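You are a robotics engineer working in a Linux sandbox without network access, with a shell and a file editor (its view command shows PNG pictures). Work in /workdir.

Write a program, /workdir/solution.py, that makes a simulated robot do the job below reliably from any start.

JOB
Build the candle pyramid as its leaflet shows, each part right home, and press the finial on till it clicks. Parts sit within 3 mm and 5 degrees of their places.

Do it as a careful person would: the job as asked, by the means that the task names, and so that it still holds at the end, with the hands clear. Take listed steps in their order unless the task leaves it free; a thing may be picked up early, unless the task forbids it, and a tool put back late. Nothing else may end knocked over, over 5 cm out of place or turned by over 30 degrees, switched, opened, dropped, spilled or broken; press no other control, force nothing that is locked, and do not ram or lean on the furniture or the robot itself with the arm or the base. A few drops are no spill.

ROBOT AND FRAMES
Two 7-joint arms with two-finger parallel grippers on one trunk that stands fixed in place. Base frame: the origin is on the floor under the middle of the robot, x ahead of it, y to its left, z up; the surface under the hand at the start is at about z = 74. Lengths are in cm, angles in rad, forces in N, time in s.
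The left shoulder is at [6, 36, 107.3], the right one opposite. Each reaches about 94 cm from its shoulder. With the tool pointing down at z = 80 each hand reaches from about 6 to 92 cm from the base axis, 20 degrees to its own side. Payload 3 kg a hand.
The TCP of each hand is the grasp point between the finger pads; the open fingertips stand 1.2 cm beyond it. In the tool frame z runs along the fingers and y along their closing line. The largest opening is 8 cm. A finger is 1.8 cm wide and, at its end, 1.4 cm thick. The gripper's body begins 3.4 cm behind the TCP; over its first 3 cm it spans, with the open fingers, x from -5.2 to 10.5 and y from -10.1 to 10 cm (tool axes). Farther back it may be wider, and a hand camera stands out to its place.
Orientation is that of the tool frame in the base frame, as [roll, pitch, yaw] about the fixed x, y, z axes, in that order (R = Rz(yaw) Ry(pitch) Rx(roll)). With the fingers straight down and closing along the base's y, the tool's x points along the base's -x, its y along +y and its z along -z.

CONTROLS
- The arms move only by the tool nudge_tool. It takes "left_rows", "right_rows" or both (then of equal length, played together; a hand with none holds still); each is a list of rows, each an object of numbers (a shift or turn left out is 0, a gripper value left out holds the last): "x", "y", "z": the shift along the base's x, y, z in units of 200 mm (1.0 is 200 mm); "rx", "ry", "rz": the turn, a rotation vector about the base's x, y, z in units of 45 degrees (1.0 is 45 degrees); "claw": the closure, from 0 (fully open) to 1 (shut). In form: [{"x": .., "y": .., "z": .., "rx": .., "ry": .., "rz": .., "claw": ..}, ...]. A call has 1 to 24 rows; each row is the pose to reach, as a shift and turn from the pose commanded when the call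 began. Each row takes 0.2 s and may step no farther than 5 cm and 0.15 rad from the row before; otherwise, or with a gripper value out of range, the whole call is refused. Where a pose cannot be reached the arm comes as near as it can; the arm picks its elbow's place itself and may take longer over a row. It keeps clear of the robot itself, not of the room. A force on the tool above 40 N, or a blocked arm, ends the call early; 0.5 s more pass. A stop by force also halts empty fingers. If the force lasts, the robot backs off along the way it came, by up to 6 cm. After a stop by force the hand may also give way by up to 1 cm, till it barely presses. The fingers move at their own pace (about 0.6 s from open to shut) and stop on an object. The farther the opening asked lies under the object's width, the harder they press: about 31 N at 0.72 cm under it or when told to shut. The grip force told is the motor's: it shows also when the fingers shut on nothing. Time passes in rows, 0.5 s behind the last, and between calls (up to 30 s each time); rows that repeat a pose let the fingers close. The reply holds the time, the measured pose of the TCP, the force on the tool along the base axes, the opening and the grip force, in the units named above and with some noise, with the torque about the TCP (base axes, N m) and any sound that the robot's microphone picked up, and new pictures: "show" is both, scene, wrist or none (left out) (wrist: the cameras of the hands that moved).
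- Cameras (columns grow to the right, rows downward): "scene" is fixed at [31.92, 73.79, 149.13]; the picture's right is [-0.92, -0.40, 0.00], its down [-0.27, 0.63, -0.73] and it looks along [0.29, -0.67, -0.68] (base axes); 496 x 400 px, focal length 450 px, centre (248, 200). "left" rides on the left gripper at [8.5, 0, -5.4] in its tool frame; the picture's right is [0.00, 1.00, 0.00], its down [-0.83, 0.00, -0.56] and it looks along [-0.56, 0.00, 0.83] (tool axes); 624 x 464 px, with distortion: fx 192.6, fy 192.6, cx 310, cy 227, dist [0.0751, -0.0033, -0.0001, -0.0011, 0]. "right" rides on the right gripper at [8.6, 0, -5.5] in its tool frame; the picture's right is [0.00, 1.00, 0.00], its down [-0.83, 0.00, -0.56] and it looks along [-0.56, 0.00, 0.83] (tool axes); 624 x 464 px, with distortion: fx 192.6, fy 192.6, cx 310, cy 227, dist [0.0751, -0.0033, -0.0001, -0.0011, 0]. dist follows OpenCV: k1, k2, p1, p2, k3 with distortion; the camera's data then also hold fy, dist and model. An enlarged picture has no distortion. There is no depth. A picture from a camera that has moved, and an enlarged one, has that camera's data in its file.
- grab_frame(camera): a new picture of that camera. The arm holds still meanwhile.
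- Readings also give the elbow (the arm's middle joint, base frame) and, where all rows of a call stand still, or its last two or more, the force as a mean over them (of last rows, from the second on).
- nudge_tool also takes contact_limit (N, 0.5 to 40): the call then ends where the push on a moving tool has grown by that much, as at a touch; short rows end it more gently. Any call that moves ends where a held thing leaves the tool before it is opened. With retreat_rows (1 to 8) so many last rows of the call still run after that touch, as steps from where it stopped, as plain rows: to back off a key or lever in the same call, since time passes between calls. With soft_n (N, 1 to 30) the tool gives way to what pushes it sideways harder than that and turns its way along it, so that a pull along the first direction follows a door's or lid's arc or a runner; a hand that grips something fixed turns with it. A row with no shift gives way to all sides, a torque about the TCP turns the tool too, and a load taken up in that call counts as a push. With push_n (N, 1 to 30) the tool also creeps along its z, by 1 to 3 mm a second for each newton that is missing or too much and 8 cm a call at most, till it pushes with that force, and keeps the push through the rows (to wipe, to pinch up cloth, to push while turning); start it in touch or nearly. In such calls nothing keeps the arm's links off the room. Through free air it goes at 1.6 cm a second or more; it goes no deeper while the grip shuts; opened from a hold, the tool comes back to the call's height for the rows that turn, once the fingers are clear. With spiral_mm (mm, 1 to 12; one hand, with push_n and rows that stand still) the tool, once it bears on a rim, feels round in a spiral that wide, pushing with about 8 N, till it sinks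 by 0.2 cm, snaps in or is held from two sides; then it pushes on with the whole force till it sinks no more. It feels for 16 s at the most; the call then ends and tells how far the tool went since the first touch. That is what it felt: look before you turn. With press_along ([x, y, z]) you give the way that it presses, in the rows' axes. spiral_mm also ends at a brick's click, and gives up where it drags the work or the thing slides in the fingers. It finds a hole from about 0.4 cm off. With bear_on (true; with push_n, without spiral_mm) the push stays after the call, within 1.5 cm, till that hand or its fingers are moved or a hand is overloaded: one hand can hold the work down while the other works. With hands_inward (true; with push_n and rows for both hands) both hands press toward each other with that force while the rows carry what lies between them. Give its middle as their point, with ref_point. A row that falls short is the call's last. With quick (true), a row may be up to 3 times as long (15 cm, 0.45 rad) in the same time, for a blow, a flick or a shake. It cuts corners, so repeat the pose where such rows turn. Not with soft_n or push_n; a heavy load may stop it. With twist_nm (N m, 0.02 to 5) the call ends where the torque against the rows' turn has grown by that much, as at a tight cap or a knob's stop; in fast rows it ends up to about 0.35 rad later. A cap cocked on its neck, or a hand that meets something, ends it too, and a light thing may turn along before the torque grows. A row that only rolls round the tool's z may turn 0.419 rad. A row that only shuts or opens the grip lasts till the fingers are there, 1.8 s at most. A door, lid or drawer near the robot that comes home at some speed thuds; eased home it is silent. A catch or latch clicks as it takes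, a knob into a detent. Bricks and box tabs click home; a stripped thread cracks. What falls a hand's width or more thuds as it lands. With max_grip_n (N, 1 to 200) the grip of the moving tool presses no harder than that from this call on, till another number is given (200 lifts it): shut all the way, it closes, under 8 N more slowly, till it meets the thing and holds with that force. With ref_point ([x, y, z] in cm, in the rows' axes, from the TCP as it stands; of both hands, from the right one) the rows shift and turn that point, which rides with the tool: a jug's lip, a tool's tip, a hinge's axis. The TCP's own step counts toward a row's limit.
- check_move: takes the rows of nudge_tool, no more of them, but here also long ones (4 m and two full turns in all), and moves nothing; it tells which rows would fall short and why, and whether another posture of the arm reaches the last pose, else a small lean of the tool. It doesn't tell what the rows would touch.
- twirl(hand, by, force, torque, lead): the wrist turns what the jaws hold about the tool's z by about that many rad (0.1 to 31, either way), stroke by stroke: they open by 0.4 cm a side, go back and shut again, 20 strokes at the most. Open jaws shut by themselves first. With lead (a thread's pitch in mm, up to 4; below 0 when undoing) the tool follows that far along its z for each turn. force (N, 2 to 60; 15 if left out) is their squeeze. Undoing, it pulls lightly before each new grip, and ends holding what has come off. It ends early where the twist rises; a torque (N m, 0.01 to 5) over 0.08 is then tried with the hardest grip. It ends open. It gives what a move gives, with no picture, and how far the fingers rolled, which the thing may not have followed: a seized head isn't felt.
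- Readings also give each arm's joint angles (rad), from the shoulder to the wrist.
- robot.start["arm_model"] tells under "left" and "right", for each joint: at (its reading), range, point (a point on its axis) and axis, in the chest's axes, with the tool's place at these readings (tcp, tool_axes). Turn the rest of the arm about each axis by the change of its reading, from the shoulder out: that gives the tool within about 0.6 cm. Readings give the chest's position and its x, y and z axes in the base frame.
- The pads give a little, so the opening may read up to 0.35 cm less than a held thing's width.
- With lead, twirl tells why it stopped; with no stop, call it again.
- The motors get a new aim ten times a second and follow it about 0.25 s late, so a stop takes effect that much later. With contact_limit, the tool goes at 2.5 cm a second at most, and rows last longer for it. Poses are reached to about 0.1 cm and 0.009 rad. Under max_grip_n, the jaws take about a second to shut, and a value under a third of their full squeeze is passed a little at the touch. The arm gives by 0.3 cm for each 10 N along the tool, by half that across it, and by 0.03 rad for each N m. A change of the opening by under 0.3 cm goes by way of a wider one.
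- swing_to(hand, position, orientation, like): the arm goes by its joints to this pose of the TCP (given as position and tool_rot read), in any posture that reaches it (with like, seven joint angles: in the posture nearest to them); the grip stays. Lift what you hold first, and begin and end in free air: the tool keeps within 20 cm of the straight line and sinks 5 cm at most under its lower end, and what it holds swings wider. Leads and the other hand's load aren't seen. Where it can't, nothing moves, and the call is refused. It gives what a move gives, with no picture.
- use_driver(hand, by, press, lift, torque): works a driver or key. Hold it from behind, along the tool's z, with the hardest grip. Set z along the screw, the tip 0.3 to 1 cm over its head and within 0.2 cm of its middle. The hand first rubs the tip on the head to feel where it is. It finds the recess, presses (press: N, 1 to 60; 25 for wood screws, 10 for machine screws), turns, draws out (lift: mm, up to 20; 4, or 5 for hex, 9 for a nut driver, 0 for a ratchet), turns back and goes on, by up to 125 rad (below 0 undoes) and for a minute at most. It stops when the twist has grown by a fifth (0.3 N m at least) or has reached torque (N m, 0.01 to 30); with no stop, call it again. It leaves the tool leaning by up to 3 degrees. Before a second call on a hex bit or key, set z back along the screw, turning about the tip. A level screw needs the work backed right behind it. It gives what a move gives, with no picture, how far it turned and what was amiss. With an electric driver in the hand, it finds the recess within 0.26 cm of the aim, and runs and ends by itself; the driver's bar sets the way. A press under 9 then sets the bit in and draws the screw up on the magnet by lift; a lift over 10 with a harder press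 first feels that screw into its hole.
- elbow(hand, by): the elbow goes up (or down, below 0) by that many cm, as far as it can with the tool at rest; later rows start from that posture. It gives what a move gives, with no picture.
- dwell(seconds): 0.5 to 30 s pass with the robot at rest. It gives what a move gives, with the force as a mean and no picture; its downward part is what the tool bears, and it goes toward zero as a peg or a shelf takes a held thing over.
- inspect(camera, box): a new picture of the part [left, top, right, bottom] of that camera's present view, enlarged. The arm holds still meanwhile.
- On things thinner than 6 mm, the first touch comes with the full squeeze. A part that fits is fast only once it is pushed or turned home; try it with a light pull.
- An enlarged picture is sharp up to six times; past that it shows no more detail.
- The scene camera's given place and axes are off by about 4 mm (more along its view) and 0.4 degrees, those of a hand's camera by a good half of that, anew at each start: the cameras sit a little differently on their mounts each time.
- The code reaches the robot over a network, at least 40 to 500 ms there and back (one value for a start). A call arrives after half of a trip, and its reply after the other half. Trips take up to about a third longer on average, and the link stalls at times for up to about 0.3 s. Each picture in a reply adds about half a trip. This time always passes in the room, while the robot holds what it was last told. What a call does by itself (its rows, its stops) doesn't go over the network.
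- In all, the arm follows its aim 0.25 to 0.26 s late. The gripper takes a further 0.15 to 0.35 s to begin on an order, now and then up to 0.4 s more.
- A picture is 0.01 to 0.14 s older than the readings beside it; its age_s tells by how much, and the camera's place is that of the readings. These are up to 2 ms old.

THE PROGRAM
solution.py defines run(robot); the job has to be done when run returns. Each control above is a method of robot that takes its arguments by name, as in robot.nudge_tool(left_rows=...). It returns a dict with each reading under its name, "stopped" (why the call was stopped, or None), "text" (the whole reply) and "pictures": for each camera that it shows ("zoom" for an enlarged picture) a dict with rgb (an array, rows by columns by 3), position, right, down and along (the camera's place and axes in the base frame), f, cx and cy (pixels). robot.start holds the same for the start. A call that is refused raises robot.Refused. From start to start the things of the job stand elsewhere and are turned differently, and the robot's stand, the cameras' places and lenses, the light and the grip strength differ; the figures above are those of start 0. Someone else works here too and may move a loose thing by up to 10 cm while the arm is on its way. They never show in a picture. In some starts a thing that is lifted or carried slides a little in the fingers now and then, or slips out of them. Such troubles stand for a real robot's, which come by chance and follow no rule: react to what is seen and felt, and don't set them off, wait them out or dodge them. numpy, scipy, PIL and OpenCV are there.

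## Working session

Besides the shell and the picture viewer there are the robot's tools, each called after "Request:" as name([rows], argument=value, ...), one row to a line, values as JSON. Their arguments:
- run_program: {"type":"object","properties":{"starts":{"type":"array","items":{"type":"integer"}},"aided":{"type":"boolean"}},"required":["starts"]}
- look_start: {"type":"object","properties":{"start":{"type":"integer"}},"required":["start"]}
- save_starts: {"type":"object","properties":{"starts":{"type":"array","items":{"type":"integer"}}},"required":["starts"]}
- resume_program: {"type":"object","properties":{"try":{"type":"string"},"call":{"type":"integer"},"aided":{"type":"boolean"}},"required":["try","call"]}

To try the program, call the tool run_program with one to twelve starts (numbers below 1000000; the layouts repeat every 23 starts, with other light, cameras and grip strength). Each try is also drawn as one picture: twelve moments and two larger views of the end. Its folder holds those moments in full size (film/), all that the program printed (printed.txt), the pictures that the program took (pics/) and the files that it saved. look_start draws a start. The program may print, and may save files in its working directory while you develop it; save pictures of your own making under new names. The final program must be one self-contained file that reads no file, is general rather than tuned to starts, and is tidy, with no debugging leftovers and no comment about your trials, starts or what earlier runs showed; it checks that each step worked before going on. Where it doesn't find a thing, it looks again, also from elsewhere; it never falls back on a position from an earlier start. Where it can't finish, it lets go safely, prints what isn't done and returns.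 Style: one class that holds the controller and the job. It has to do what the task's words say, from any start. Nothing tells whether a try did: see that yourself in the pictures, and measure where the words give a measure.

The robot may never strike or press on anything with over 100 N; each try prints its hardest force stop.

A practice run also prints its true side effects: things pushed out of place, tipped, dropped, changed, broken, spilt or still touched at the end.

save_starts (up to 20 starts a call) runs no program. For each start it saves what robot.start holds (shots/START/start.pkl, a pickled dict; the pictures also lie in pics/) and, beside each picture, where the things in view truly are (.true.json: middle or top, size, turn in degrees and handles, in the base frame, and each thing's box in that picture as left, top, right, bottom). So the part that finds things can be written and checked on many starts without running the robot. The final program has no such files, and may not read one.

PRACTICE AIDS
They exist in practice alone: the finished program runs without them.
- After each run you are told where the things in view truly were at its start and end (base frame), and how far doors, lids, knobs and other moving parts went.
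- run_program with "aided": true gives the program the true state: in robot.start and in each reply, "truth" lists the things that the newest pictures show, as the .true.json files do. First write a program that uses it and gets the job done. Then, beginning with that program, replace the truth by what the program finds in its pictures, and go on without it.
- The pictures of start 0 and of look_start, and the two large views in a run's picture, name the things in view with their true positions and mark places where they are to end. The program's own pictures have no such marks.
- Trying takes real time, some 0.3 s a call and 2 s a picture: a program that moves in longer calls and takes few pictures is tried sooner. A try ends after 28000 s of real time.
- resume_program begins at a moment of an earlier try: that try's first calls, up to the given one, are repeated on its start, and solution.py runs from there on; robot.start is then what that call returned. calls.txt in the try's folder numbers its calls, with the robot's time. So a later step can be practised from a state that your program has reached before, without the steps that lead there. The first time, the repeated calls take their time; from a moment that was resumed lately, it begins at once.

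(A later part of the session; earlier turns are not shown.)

```bash
cd /workdir; ls dev | tr '\n' ' '; grep -n "def make_arm" -A22 src/50_arms.py; tail -30 runs/023_start65/solution.py | cut -c1-220 | head -40; cat /tmp/mock_new.txt; pgrep -af mock.py
```

```text
base.py build.sh cal0.py clut.py e.py ed.py ev.sh exp_assembly.py ins.py lay0.pkl lay1.pkl lay10.pkl lay11.pkl lay12.pkl lay13.pkl lay14.pkl lay15.pkl lay16.pkl lay17.pkl lay18.pkl lay19.pkl lay2.pkl lay20.pkl lay21.pkl lay22.pkl lay3.pkl lay4.pkl lay5.pkl lay6.pkl lay7.pkl lay8.pkl lay9.pkl lg.sh load.py maps.py mfit.py mock.py mock0.py mosaic.py old.py ortho.py pic.py rp.py sv.py t_end.py t_find.py t_find2.py t_flip.py t_hard.py t_miss.py t_plan.py t_reg.py t_search.py t_stock.py t_take.py tail_noise.py tail_survey.py tile.py trace.py u.py wedge.py 60:def make_arm(name, start):
61-    """An arm's kinematic model in the base frame and its camera, yet to be calibrated."""
62-    model, chest = start['arm_model'][name], frame(start['chest position'], start['chest axes'])
63-    axes, (low, high) = unit(model['axis']) @ chest[:3, :3].T, np.transpose(model['range'])
64-    margins = np.array([.08, .08, .08, .08, .08, .08, .25])
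65-    picture = start['pictures'][name]
66-    lens = Record(f=picture['f'], centre=np.array([picture['cx'], picture['cy']]), dist=picture['dist'],
67-                  size=np.array(np.shape(picture['rgb'])[1::-1]),
68-                  mount=inverse(tool_pose(name, start)) @ camera_pose(picture))
69-    return Record(name=name, side=1 if name == 'left' else -1, at=np.array(model['at']), axes=axes,
70-                  points=moved(chest, np.array(model['point'])), crosses=np.cross(np.eye(3), axes[:, None]),
71-                  home=chest @ frame(model['tcp'], model['tool_axes']),
72-                  low=np.maximum(low + margins, [-9, -9, -9, 0.62, -2.3, 0.2, -9]),
73-                  high=np.minimum(high - margins, [9, 9, 9, 9, 2.3, 9, 9]),
74-                  lens=lens, correction=np.eye(4), shift=np.zeros(3), bias=np.zeros(3), tone=None,
75-                  play=np.zeros(3), load=None, grip=None, failures=[])
76-
77-
78-def arm_chain(arm, joints):
79-    """The tool's poses, and each joint's points and axes, for rows of joint angles."""
80-    turn, shift = np.tile(np.eye(3), (len(joints), 1, 1)), 0
81-    points, axes = np.empty((2, len(joints), 7, 3))
82-    for k, angle in enumerate((joints - arm.at).T[..., None, None]):
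import numpy as np
def run(robot):
    last=[robot.start]
    def go(tag,rows,**o):
        r=robot.nudge_tool(right_rows=rows,**o); last[0]=r
        extra=[l[:120] for l in r['text'].split('\n') if l.strip() and not l.startswith(('left_','right_','chest','t:','left joints','right joints'))]
        print(tag,np.round(r['right_position'],2),r['right_force'],r['right_width'],r['right_gripper_force'],*extra)
        return r
    print(robot.start['right_position'])
    go('down',[{'z':-1.6/20*k/12} for k in range(1,13)],contact_limit=5)
    for f in (10,18,28):
        go('push',[{'claw':0.999}]*8,push_n=f)
    go('open',[{'claw':1-3.5/8}]*2)
    go('still',[{}]*2)
    go('up',[{'z':0.15/20}]*2)
    go('close',[{'claw':1-1.6/8}]*2)
    for k in range(4):
        r=go('up',[{'z':0.15/20}]*3)
    for k in range(10):
        r=go('dn',[{'z':-0.15/20}]*3)
        if r['right_force'][2]>6: break
    go('open',[{'claw':1-3.5/8}]*2)
    go('rise',[{'z':k*0.4/20} for k in range(1,11)],contact_limit=5)
The pyramid is built.
0 cpu 75 sim 846 bad 0 vanL*22v turL0 acoR5p toaL1p firR12p canL1p canL0 canL0 canL0 pilL0 pilL0 briR2p hubR1 finR*20v vanR4 vanR6 vanL6p vanL2p vanR5p vanL3p finR3ppp
The pyramid is built.
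1 cpu 33 sim 741 bad 5 turL0 acoR3p toaR3p firL3p canL0 canL0 canL0 canL0 pilL0 pilL0 briR2p hubR1 vanR2 vanR2 vanL2p vanR3p vanR3 vanL4p finR0ppp
The pyramid is built.
2 cpu 50 sim 780 bad 0 vanL*23v turL1 toaL4 firR6p acoL4 canL0p canL0 canL0 canL0 pilL0 pilL0 briR2p hubR1 vanL2p vanL2p vanL3 vanR3p vanL3p vanL5 finL1ppp
The pyramid is built.
3 cpu 367 sim 792 bad 3 turL0 acoR6p firL6p TURNL45(16) toaL~13v toaL2 canL0 canL0 canL0 canL0 pilL0p pilL0 briR2p hubR0 vanR8 vanL2p vanR2p vanL3p vanR3p vanR3 finR0pp
The pyramid is built.
4 cpu 201 sim 889 bad 2 vanL/*34pv turL0 firR3p toaL~8v toaL2 TURNL45(16)p acoL13 canL1 canL0 canL0 canL0 pilL0 pilL0p briR3p hubR1 vanL*18pv vanR4p vanR6 vanL2p vanR2p vanL4p vanL~20v vanR4p finR1pp
The pyramid is built.
5 cpu 150 sim 887 bad 0 turL1 toaL2 TURNR-90(4)p firR2 acoL9p canL1 canL0 canL1 canL~8v canR2p pilL0p pilR0p briR2 hubR1 vanR5 vanR2 vanL5p vanR9v vanR4p vanR2 VANEL-0(7)p vanR~17pv vanR5 finR1pp
The pyramid is built.
6 cpu 274 sim 890 bad 0 turL0 acoL2 firL11p canL*6v pilL*15v toaL14 canL0 canL1 canL0 canL0 vanL*24pv pilL0 pilL4 briR2p hubR1 vanL*17pv vanL4 vanL6 vanL2p vanL4 vanR3p vanR~15v vanR5 finR0pp
The pyramid is built.
7 cpu 140 sim 895 bad 0 turL0 TURNL135(5) acoR2p toaL6p firL6p canL6 canL1p canL2 canL~8v canR2p finR*13v pilL0 pilL1p briR2p hubR1 vanR2 vanR2 vanR3 vanR6 vanL4p VANEL-0(7)p vanR~19pv vanR8 finR3pp
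The pyramid is built.
8 cpu 96 sim 844 bad 0 turL0 firR5p acoR2p TURNL-135(6)p toaL3 canL0 canL0 canL0 canL0 pilL0 pilL0 briR2p hubR1 finR*6v vanL9v vanL5 vanL2p vanR3p vanL4p vanR4p vanR4 finR0pp
The pyramid is built.
9 cpu 49 sim 786 bad 0 vanL*18v turL0 toaR2p acoL4p firL6p canL0 canL0 canL0 canL0 pilL0 pilL0p briR2p hubL1p vanR2p vanR2 vanR2 vanR3 vanL4p vanR3p finR1pp
The pyramid is built.
10 cpu 130 sim 866 bad 0 vanL*22pv turL0 acoL2 toaL5 firL5 canL1 canL0 canL0 canL0 pilL0 pilL0 briR2p hubR1 vanL*21pv vanL2 vanR2p vanL1p vanL4p vanR4p vanL~19v vanL4p finL5pp
The pyramid is built.
11 cpu 312 sim 959 bad 0 vanR*21v turL0 toaL2 acoL6 firL~23v firL~13v firR3pp vanL*18pv canL1 canL0 canL0p canL1 pilL0 pilL0 briL5 hubR1p vanR2 vanR2 vanR6 vanR~20pv vanR5 vanL~20v vanL4p vanR~28vTIP vanR8p finR4pp
The pyramid is built.
12 cpu 123 sim 923 bad 12 vanL/*36pv turL0 TURNL-135(9) firL6 acoL5p pilL*14v pilL*14v TURNL-135(9) toaL6 canL0 canL0 canL0p canL2 pilL3 pilL4 vanR*17v briR2p hubR1 vanR2 vanL3p vanR4p vanL3p vanL4 vanR8p finR1pp
The pyramid is built.
13 cpu 118 sim 917 bad 0 vanR*18v turL0 firL6 toaL5 acoR2p canL0p canL0 canL0 canL1p pilL*14v vanL*25v pilR0p pilL3p briR1p hubR1 vanR3 vanR2 vanR3 vanL4p vanL~20v vanL4 vanR~20pv vanL4p finR0ppp
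The pyramid is built.
14 cpu 65 sim 792 bad 0 turL0 acoR3p toaL2p firL6 canL0 canL0 canL0 canL0 pilL0 pilL0 briR2p hubR2 vanL*18pv vanR5 vanR2 vanL2p vanL4 vanR4p vanL5p finL2pp
The pyramid is built.
15 cpu 75 sim 867 bad 0 vanR*22v turL0 TURNL-45(6) firR3p toaL2p acoL3p canL0 canL0 canL0p canL0p pilL0 pilL0 briR2p hubR2 finR*7v vanR3 vanR2 vanL3p vanR3p vanL3p vanR~20v vanR5p finR0pp
The pyramid is built.
16 cpu 57 sim 795 bad 9 turL0 firL6p acoR3p toaL6p canL1 canL0 canL0p canL0 pilL0 pilL0 briR2p vanL*18pv hubL1p vanR3p vanL4p vanR3p vanR3 vanR3 vanR9 finL1ppp
The pyramid is built.
17 cpu 111 sim 862 bad 0 vanL*25v turL1 acoL3 TURNL45(6)p toaL3 TURNL135(6)p firL3 canL0 canL0 canL0 canL0 pilL0 pilL0 briR3p hubR1 vanR2 vanR3p vanL2p vanL4 vanL9 vanR~17v vanL4p finR1ppp
The pyramid is built.
18 cpu 214 sim 842 bad 23 turL1 acoL4 toaL4 firL~28v TURNL90(12) firL9 canL0 canL0 canL0 canL0 pilL0 pilL0 briR2p hubR1 vanL*22pv vanR5 vanR5 vanL2p vanR3p vanL3p vanL6 finR1ppp
```

```bash
cd /workdir; cat /tmp/mock_new.txt | cut -c1-200 | tail -30; wc -l src/*.py; cat dev/build.sh; ps aux | grep python | head
```

```text
The pyramid is built.
4 cpu 201 sim 889 bad 2 vanL/*34pv turL0 firR3p toaL~8v toaL2 TURNL45(16)p acoL13 canL1 canL0 canL0 canL0 pilL0 pilL0p briR3p hubR1 vanL*18pv vanR4p vanR6 vanL2p vanR2p vanL4p vanL~20v vanR4p finR1pp
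The pyramid is built.
5 cpu 150 sim 887 bad 0 turL1 toaL2 TURNR-90(4)p firR2 acoL9p canL1 canL0 canL1 canL~8v canR2p pilL0p pilR0p briR2 hubR1 vanR5 vanR2 vanL5p vanR9v vanR4p vanR2 VANEL-0(7)p vanR~17pv vanR5 finR1pp
The pyramid is built.
6 cpu 274 sim 890 bad 0 turL0 acoL2 firL11p canL*6v pilL*15v toaL14 canL0 canL1 canL0 canL0 vanL*24pv pilL0 pilL4 briR2p hubR1 vanL*17pv vanL4 vanL6 vanL2p vanL4 vanR3p vanR~15v vanR5 finR0pp
The pyramid is built.
7 cpu 140 sim 895 bad 0 turL0 TURNL135(5) acoR2p toaL6p firL6p canL6 canL1p canL2 canL~8v canR2p finR*13v pilL0 pilL1p briR2p hubR1 vanR2 vanR2 vanR3 vanR6 vanL4p VANEL-0(7)p vanR~19pv vanR8 finR3pp
The pyramid is built.
8 cpu 96 sim 844 bad 0 turL0 firR5p acoR2p TURNL-135(6)p toaL3 canL0 canL0 canL0 canL0 pilL0 pilL0 briR2p hubR1 finR*6v vanL9v vanL5 vanL2p vanR3p vanL4p vanR4p vanR4 finR0pp
The pyramid is built.
9 cpu 49 sim 786 bad 0 vanL*18v turL0 toaR2p acoL4p firL6p canL0 canL0 canL0 canL0 pilL0 pilL0p briR2p hubL1p vanR2p vanR2 vanR2 vanR3 vanL4p vanR3p finR1pp
The pyramid is built.
10 cpu 130 sim 866 bad 0 vanL*22pv turL0 acoL2 toaL5 firL5 canL1 canL0 canL0 canL0 pilL0 pilL0 briR2p hubR1 vanL*21pv vanL2 vanR2p vanL1p vanL4p vanR4p vanL~19v vanL4p finL5pp
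The pyramid is built.
11 cpu 312 sim 959 bad 0 vanR*21v turL0 toaL2 acoL6 firL~23v firL~13v firR3pp vanL*18pv canL1 canL0 canL0p canL1 pilL0 pilL0 briL5 hubR1p vanR2 vanR2 vanR6 vanR~20pv vanR5 vanL~20v vanL4p vanR~28vTIP 
The pyramid is built.
12 cpu 123 sim 923 bad 12 vanL/*36pv turL0 TURNL-135(9) firL6 acoL5p pilL*14v pilL*14v TURNL-135(9) toaL6 canL0 canL0 canL0p canL2 pilL3 pilL4 vanR*17v briR2p hubR1 vanR2 vanL3p vanR4p vanL3p vanL4 va
The pyramid is built.
13 cpu 118 sim 917 bad 0 vanR*18v turL0 firL6 toaL5 acoR2p canL0p canL0 canL0 canL1p pilL*14v vanL*25v pilR0p pilL3p briR1p hubR1 vanR3 vanR2 vanR3 vanL4p vanL~20v vanL4 vanR~20pv vanL4p finR0ppp
The pyramid is built.
14 cpu 65 sim 792 bad 0 turL0 acoR3p toaL2p firL6 canL0 canL0 canL0 canL0 pilL0 pilL0 briR2p hubR2 vanL*18pv vanR5 vanR2 vanL2p vanL4 vanR4p vanL5p finL2pp
The pyramid is built.
15 cpu 75 sim 867 bad 0 vanR*22v turL0 TURNL-45(6) firR3p toaL2p acoL3p canL0 canL0 canL0p canL0p pilL0 pilL0 briR2p hubR2 finR*7v vanR3 vanR2 vanL3p vanR3p vanL3p vanR~20v vanR5p finR0pp
The pyramid is built.
16 cpu 57 sim 795 bad 9 turL0 firL6p acoR3p toaL6p canL1 canL0 canL0p canL0 pilL0 pilL0 briR2p vanL*18pv hubL1p vanR3p vanL4p vanR3p vanR3 vanR3 vanR9 finL1ppp
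The pyramid is built.
17 cpu 111 sim 862 bad 0 vanL*25v turL1 acoL3 TURNL45(6)p toaL3 TURNL135(6)p firL3 canL0 canL0 canL0 canL0 pilL0 pilL0 briR3p hubR1 vanR2 vanR3p vanL2p vanL4 vanL9 vanR~17v vanL4p finR1ppp
The pyramid is built.
18 cpu 214 sim 842 bad 23 turL1 acoL4 toaL4 firL~28v TURNL90(12) firL9 canL0 canL0 canL0 canL0 pilL0 pilL0 briR2p hubR1 vanL*22pv vanR5 vanR5 vanL2p vanR3p vanL3p vanL6 finR1ppp
    13 src/00_head.py
   249 src/10_geometry.py
   129 src/20_parts.py
    31 src/25_maps.py
   155 src/30_edges.py
   347 src/40_search.py
   143 src/50_arms.py
   260 src/60_plans.py
   261 src/80_builder.py
   206 src/82_survey.py
   188 src/84_moves.py
   301 src/86_job.py
  2283 total
#!/bin/bash
# build.sh [dev-tail ...] : concatenates src (and dev tails) into solution.py
cd /workdir; cat src/*.py "$@" > solution.py; python -c "import ast;ast.parse(open('solution.py').read())" && wc -l solution.py
agent     8391  0.0  0.0   4320  2680 ?        S    20:55   0:00 grep python
```

```bash
cd /workdir; cat src/86_job.py
```

```text
    # ------------------------------------------------------------ handling the parts
    def look_at(self, arm, thing, margin=1.0):
        return self.snap(arm, moved(thing.place, thing.kind.shape.middle), thing.kind.shape.radius + margin)

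    def look_both(self, thing, margin=1.0):
        return [self.look_at(arm, thing, margin) for arm in self.arms]

    def close_on(self, move):
        """Comes down on the part and closes the jaws, level if it stands fast; tells whether it lay as planned."""
        arm, thing, kind, fast = move.arm, move.thing, move.thing.kind, self.stands_fast(move.thing)

        def aim():
            tool = shifted(thing.place @ move.aspect @ move.grip.tool, turn=move.skew * UP)
            return shifted(tool, turn=fast * np.cross(tool[:3, 1], tool[:3, 1] * (1, 1, 0)))

        planned, opening = aim(), opening_for(kind, move.skew)
        self.travel(arm, raised(planned, 7), opening)
        for height, pace in (3, 0.5), (0, 0.3):
            self.must_refit(thing, [self.look_at(arm, thing)])
            if length((aim() - planned)[:3, 3]) > 0.45 or turn_between(aim(), planned) > 0.3:
                return False
            self.feel(arm, raised(aim(), arm.tool[2, 3] - aim()[2, 3]))
            if self.feel(arm, raised(aim(), height), pace) > 0.6:
                arm.failures.append(planned)
                raise RuntimeError(f'something is in the way of the {kind.name}')
        self.stay(arm, 2, move.grip.width - SQUEEZE)
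        if not -0.35 < arm.opening - move.grip.width < 0.55:
            arm.failures.append(planned)
            self.stay(arm, 2, opening)
            raise RuntimeError(f'the fingers did not get a good hold of the {kind.name}')
        return True

    def lifts_rack(self, thing, view, height):
        """Whether the view shows the part's rack raised by that height."""
        mark_known([view], [], [(thing.kind.shape, thing.place)])
        scores = [likeness(tray.kind.key, np.array([tray.place, raised(tray.place, height)]), [view], 0.4, 400)
                  for tray in self.all_of(thing.kind.tray)]
        return any(lifted > resting + 0.25 for resting, lifted in scores)

    def fetch(self, move):
        """Picks the part up, unless it proves to lie elsewhere than planned, and measures how it is held; one
        that binds in its rack is put back."""
        arm, thing, kind = move.arm, move.thing, move.thing.kind
        if not self.close_on(move):
            return
        start, fast = arm.tool, self.stands_fast(thing)
        miss = moved(inverse(thing.place @ move.aspect @ move.grip.tool), start[:3, 3]) * (1, 0, 1)
        hold = (move.aspect @ move.grip.tool if kind.key else move.grip.tool) @ pose(miss)
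        arm.load, arm.grip = thing, Record(tool=hold, width=move.grip.width, cost=0)
        thing.seat, thing.aside, self.turns = None, move.aside, 0
        self.move(arm, raised(start, 3.5), 0.7)
        view = self.look_at(arm, thing)
        if fast and self.lifts_rack(thing, view, 3.5):
            arm.failures.append(start)
            self.feel(arm, start)
            self.let_go(arm, thing.place)
            raise RuntimeError(f'the {kind.name} binds in its rack')
        self.must_refit(thing, [view])

    def shove(self, move):
        """Leads the turntable or a tray through the move's places without lifting it."""
        arm, thing = move.arm, move.thing
        if self.close_on(move):
            motions = move.places @ inverse(move.places[0])
            self.drawn |= thing.kind is VANE_TRAY
            self.turns += 1
            if not self.follow(arm, motions @ arm.tool):
                raise RuntimeError(f'the {thing.kind.name} could not be led all the way')
            for other in [part for part in self.loose(*STEPS) if lies_on(part, thing)] + [thing]:
                self.relocate(other, motions[-1] @ other.place)
            self.stay(arm, 2, thing.kind.opening)
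            self.feel(arm, raised(arm.tool, 6))
            self.must_refit(thing, [self.look_at(arm, thing)])

    def clings(self, arm, thing):
        """Whether the part has gone along with one of the opened fingers."""
        gap = arm.tool[:3, 1] * (arm.opening - arm.grip.width) / 2
        places = np.array([shifted(thing.place, side * gap) for side in (0, 1, -1)])
        scores = likeness(thing.kind.shape, places, [self.look_at(arm, thing)], 0.15, 200)
        return scores[1:].max() > max(1.15 * scores[0], 0.15)

    def let_go(self, arm, place):
        """Leaves the part at the place and rises; if it clings to a finger, it is first gripped and let go anew."""
        thing, arm.load = arm.load, None
        thing.place = place
        self.stay(arm, 2, thing.kind.opening)
        for _ in range(3):
            if not self.clings(arm, thing):
                break
            self.stay(arm, 2, arm.grip.width - SQUEEZE)
            self.stay(arm, 2, thing.kind.opening)
        self.feel(arm, raised(arm.tool, 5))

    def bring(self, arm, place, pace=0.5, play=0.02):
        """Moves the held part towards the place till it touches; turns it only if it is off by more than the play."""
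        if turn_between(place, arm.load.place) < play:
            place = shifted(arm.load.place, (place - arm.load.place)[:3, 3])
        return self.feel(arm, place @ arm.grip.tool, pace)

    def lay_down(self, move):
        arm, thing = move.arm, move.thing
        self.travel(arm, raised(move.goal @ arm.grip.tool, 3))
        self.must_refit(thing, [self.look_at(arm, thing)])
        if turn_between(move.goal, thing.place) > 0.25:
            return
        if self.bring(arm, raised(move.goal, 1.5)) > 0.5:
            raise RuntimeError(f'something is in the way of the {thing.kind.name}')
        self.bring(arm, raised(move.goal, -1), 0.2)
        self.let_go(arm, move.rest if thing.kind is VANE else righted(thing.kind, thing.place))
        self.must_refit(thing, [self.look_at(arm, thing, 2)])

    def watch(self, arm, goal):
        """Brings the other hand's camera to where it sees the held part go into its seat."""
        kind, tool = arm.load.kind, goal @ arm.grip.tool
        tools = np.array([arm.tool, raised(tool, kind.depth + 5), tool])
        hover = raised(goal, kind.depth + 0.5)
        sights = np.vstack([moved(place, polar(1.3, np.arange(6) * np.pi / 3, 0.3)) for place in (goal, hover)])
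        bodies = self.bodies(arm.load) + hand_bodies(hover @ arm.grip.tool, arm.opening)
        self.take_post(self.other(arm), hover[:3, 3], [(tool @ arm.lens.mount)[:3, 3]],
                       all_balls(arm, tools, solve_arm(arm, tools)[0]), sights, bodies)

    def height_over(self, arm, goal):
        return moved(inverse(goal), arm.load.place[:3, 3])[2]

    def seat_views(self, kind, goal):
        """Pictures from both hands of a seat and of a part over it, wide enough to show how its carrier has spun."""
        carrier = self.carrier(kind)
        if carrier.kind is TURNTABLE and kind is not HUB:
            return self.snap_both(moved(carrier.place, 3 * UP), 7)
        return self.snap_both(moved(goal, (kind.depth + 0.5) * UP), min(kind.shape.radius, 5) + 1)

    def measure_over_seat(self, arm, goal):
        """Measures the held part and the carrier of its seat, each by itself and then against each other."""
        thing, carrier = arm.load, self.carrier(arm.load.kind)
        views = self.seat_views(thing.kind, goal)
        self.must_refit(carrier, views, goal)
        self.must_refit(thing, views)
        bodies = [Record(shape=carrier.kind.shape, place=carrier.place, about=goal,
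                         spreads=FLAT if carrier.kind is BASE else SEATED),
                  Record(shape=thing.kind.shape, place=thing.place, about=arm.tool, spreads=HELD)]
        register(*views[::-arm.side], bodies, self.bodies(carrier, thing))
        self.relocate(carrier, bodies[0].place)
        self.relocate(thing, bodies[1].place)

    def insert(self, arm, seat):
        """Lowers the held part into its seat: as measured, then beside that, and at last feeling round for it.
        Tells whether it is in; it is lifted clear if the seat has moved off or the part has swung in the fingers."""
        thing, kind = arm.load, arm.load.kind
        carrier, entered = self.carrier(kind), min(kind.depth - 0.45, 0.8)

        def goal(height=0.0, beside=(0, 0)):
            return seated_pose(kind, carrier.place @ seat, thing.place) @ pose((*beside, height))

        for beside, spiral in PROBES:
            if self.bring(arm, goal(kind.depth + 0.6)) > 1:
                break
            self.measure_over_seat(arm, goal())
            if length((goal(kind.depth + 0.6) - thing.place)[:3, 3]) < 1.2:
                self.bring(arm, goal(kind.depth + 0.35, beside))
                self.bring(arm, goal(-0.3, beside), 0.14, np.inf)
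                if spiral and self.height_over(arm, goal()) > entered:
                    down = -goal()[:3, 2]
                    self.stay(arm, 4, push_n=8, spiral_mm=spiral, press_along=down.tolist())
                    self.feel(arm, shifted(arm.tool, (self.height_over(arm, goal()) + 0.3) * down), 0.14)
                if self.height_over(arm, goal()) < entered:
                    self.must_refit(thing, self.seat_views(kind, goal()))
                if self.height_over(arm, goal()) < entered or kind is FINIAL and self.clicked:
                    return True
                self.feel(arm, raised(arm.tool, kind.depth + 0.4 - self.height_over(arm, goal())))
            if length((goal(kind.depth + 0.6) - thing.place)[:3, 3]) > 1.2 or turn_between(goal(), thing.place) > 0.25:
                self.feel(arm, raised(arm.tool, 3))
                return False
        arm.failures.append(goal() @ arm.grip.tool)
        raise RuntimeError(f'the {kind.name} would not go in')

    def press(self, arm, goal):
        """Presses the part home, harder and harder: the finial till it clicks, another till it is down."""
        finial = arm.load.kind is FINIAL
        for force in (8, 14, 22) if finial else (8,):
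            if not (self.clicked if finial else self.height_over(arm, goal) < 0.2):
                self.move(arm, shifted(arm.tool, -(0.4 + force / 15) * goal[:3, 2]), 0.14, contact_limit=force)

    def seat(self, move):
        """Carries the held part to its seat, sets it in, and looks whether it sits right home."""
        arm, thing, kind = move.arm, move.thing, move.thing.kind
        carrier = self.carrier(kind)
        seat = inverse(carrier.place) @ move.goal
        self.travel(arm, raised(move.goal @ arm.grip.tool, kind.depth + 3.5))
        self.watch(arm, move.goal)
        self.must_refit(thing, self.look_both(thing))
        self.must_refit(carrier, self.look_both(carrier, 1 if carrier.kind is not HUB else 6))
        goal = seated_pose(kind, carrier.place @ seat, thing.place)
        if length((goal - move.goal)[:3, 3]) > 1 or turn_between(goal, thing.place) > 0.25:
            return
        self.bring(arm, raised(goal, thing.place[2, 3] - goal[2, 3]))
        self.clicked &= kind is not FINIAL
        if not self.insert(arm, seat):
            return
        self.press(arm, carrier.place @ seat)
        self.let_go(arm, thing.place)
        views = self.snap_both(moved(goal, kind.shape.middle), max(kind.shape.radius + 2, 8 * bool(carrier.kind.key)))
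        thing.seat = move.seat
        self.must_refit(carrier, views, goal)
        self.relocate(thing, seated_pose(kind, carrier.place @ seat, thing.place))
        if kind.key:
            self.find_spin(thing, views)
        thing.seat = None
        self.must_refit(thing, views)
        self.note_seat(thing)
        if thing.seat is None:
            self.review([carrier, thing], views + self.side_views(goal[2, 3] - self.ground + 1, 9))

    # ------------------------------------------------------------ the job
    def due(self):
        """The kinds of part that aren't all home, in the leaflet's order."""
        return [kind for kind in STEPS if self.free_seats(kind)]

    def choose(self):
        """The next move. Where there is none, the map of the unknown things, which errs high, is pared down, and
        at last the jaws may swing any part round."""
        due = self.due()
        for self.stuck in False, False, False, True:
            move = self.next_move([kind for kind in due if kind.number == due[0].number])
            if move.cost < np.inf:
                return move
            self.clutter = np.maximum(cv2.erode(self.clutter, disc(0.5)) - 1, np.float32(self.ground))
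        raise RuntimeError(f'no grip brings the {due[0].name} home')

    def advance(self):
        move = self.choose()
        if hasattr(move, 'places'):
            self.shove(move)
        elif not move.arm.load:
            self.fetch(move)
        elif move.seat is None:
            self.lay_down(move)
        else:
            self.seat(move)

    def set_down(self, arm):
        """Lowers what the hand holds onto an open spot near by, by feel alone, and lets go."""
        thing, shape = arm.load, arm.load.kind.shape
        ways = MAP_SPOTS - moved(thing.place, shape.middle)[:2]
        space = np.minimum(open_space(self.heights(), self.table, self.centre()), shape.radius + 2)
        scores = space - 0.1 * length(ways) - 0.05 * length(MAP_SPOTS - arm.points[1, :2])
        self.attempt(self.travel, arm, shifted(arm.tool, (*ways.reshape(-1, 2)[scores.argmax()], 0)))
        self.feel(arm, raised(arm.tool, self.ground - arm.tool[2, 3]))
        self.let_go(arm, thing.place)
        self.forget(thing)

    def free_hand(self, arm):
        """Lifts the hand off what it may touch, and lays down what it holds."""
        if arm.tool[2, 3] < self.ground + 24:
            self.feel(arm, within_reach(arm, raised(arm.tool, 4)[None])[0])
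        if arm.load:
            move = self.move_aside(arm.load)
            if move.cost < np.inf:
                self.attempt(self.lay_down, move)
        if arm.load:
            self.set_down(arm)

    def attempt(self, action, *arguments):
        """Carries out the action; tells whether that went without a setback."""
        try:
            action(*arguments)
        except Exception as trouble:
            print(f'Setback: {trouble}')
            return False
        return True

    def work(self):
        """Looks the table over, from elsewhere too if parts are missing, and goes through the steps that are left."""
        self.survey()
        if self.surveys == 1 and any(self.missing(kind) for kind in STEPS):
            self.survey()
        while self.due() and self.moves < MOST_MOVES:
            self.moves += 1
            self.advance()
            if not self.due():
                self.review([thing for thing in self.in_order() if thing.seat is not None], self.side_views(9, 12))

    def build(self):
        """Does the job; after a setback it frees its hands and carries on from what it then finds."""
        for _ in range(MOST_SETBACKS):
            if self.attempt(self.work):
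                break
            for arm in self.arms:
                self.attempt(self.free_hand, arm)
        self.finish()

    def finish(self):
        """Lays down what is still held, takes the hands clear and says what is left undone."""
        for action, arm in itertools.product((self.free_hand, self.park), self.arms):
            self.attempt(action, arm)
        undone = ', '.join(kind.name for kind in self.due())
        print(f'Not done: {undone}.' if undone else 'The pyramid is built.')


def run(robot):
    Builder(robot).build()
```

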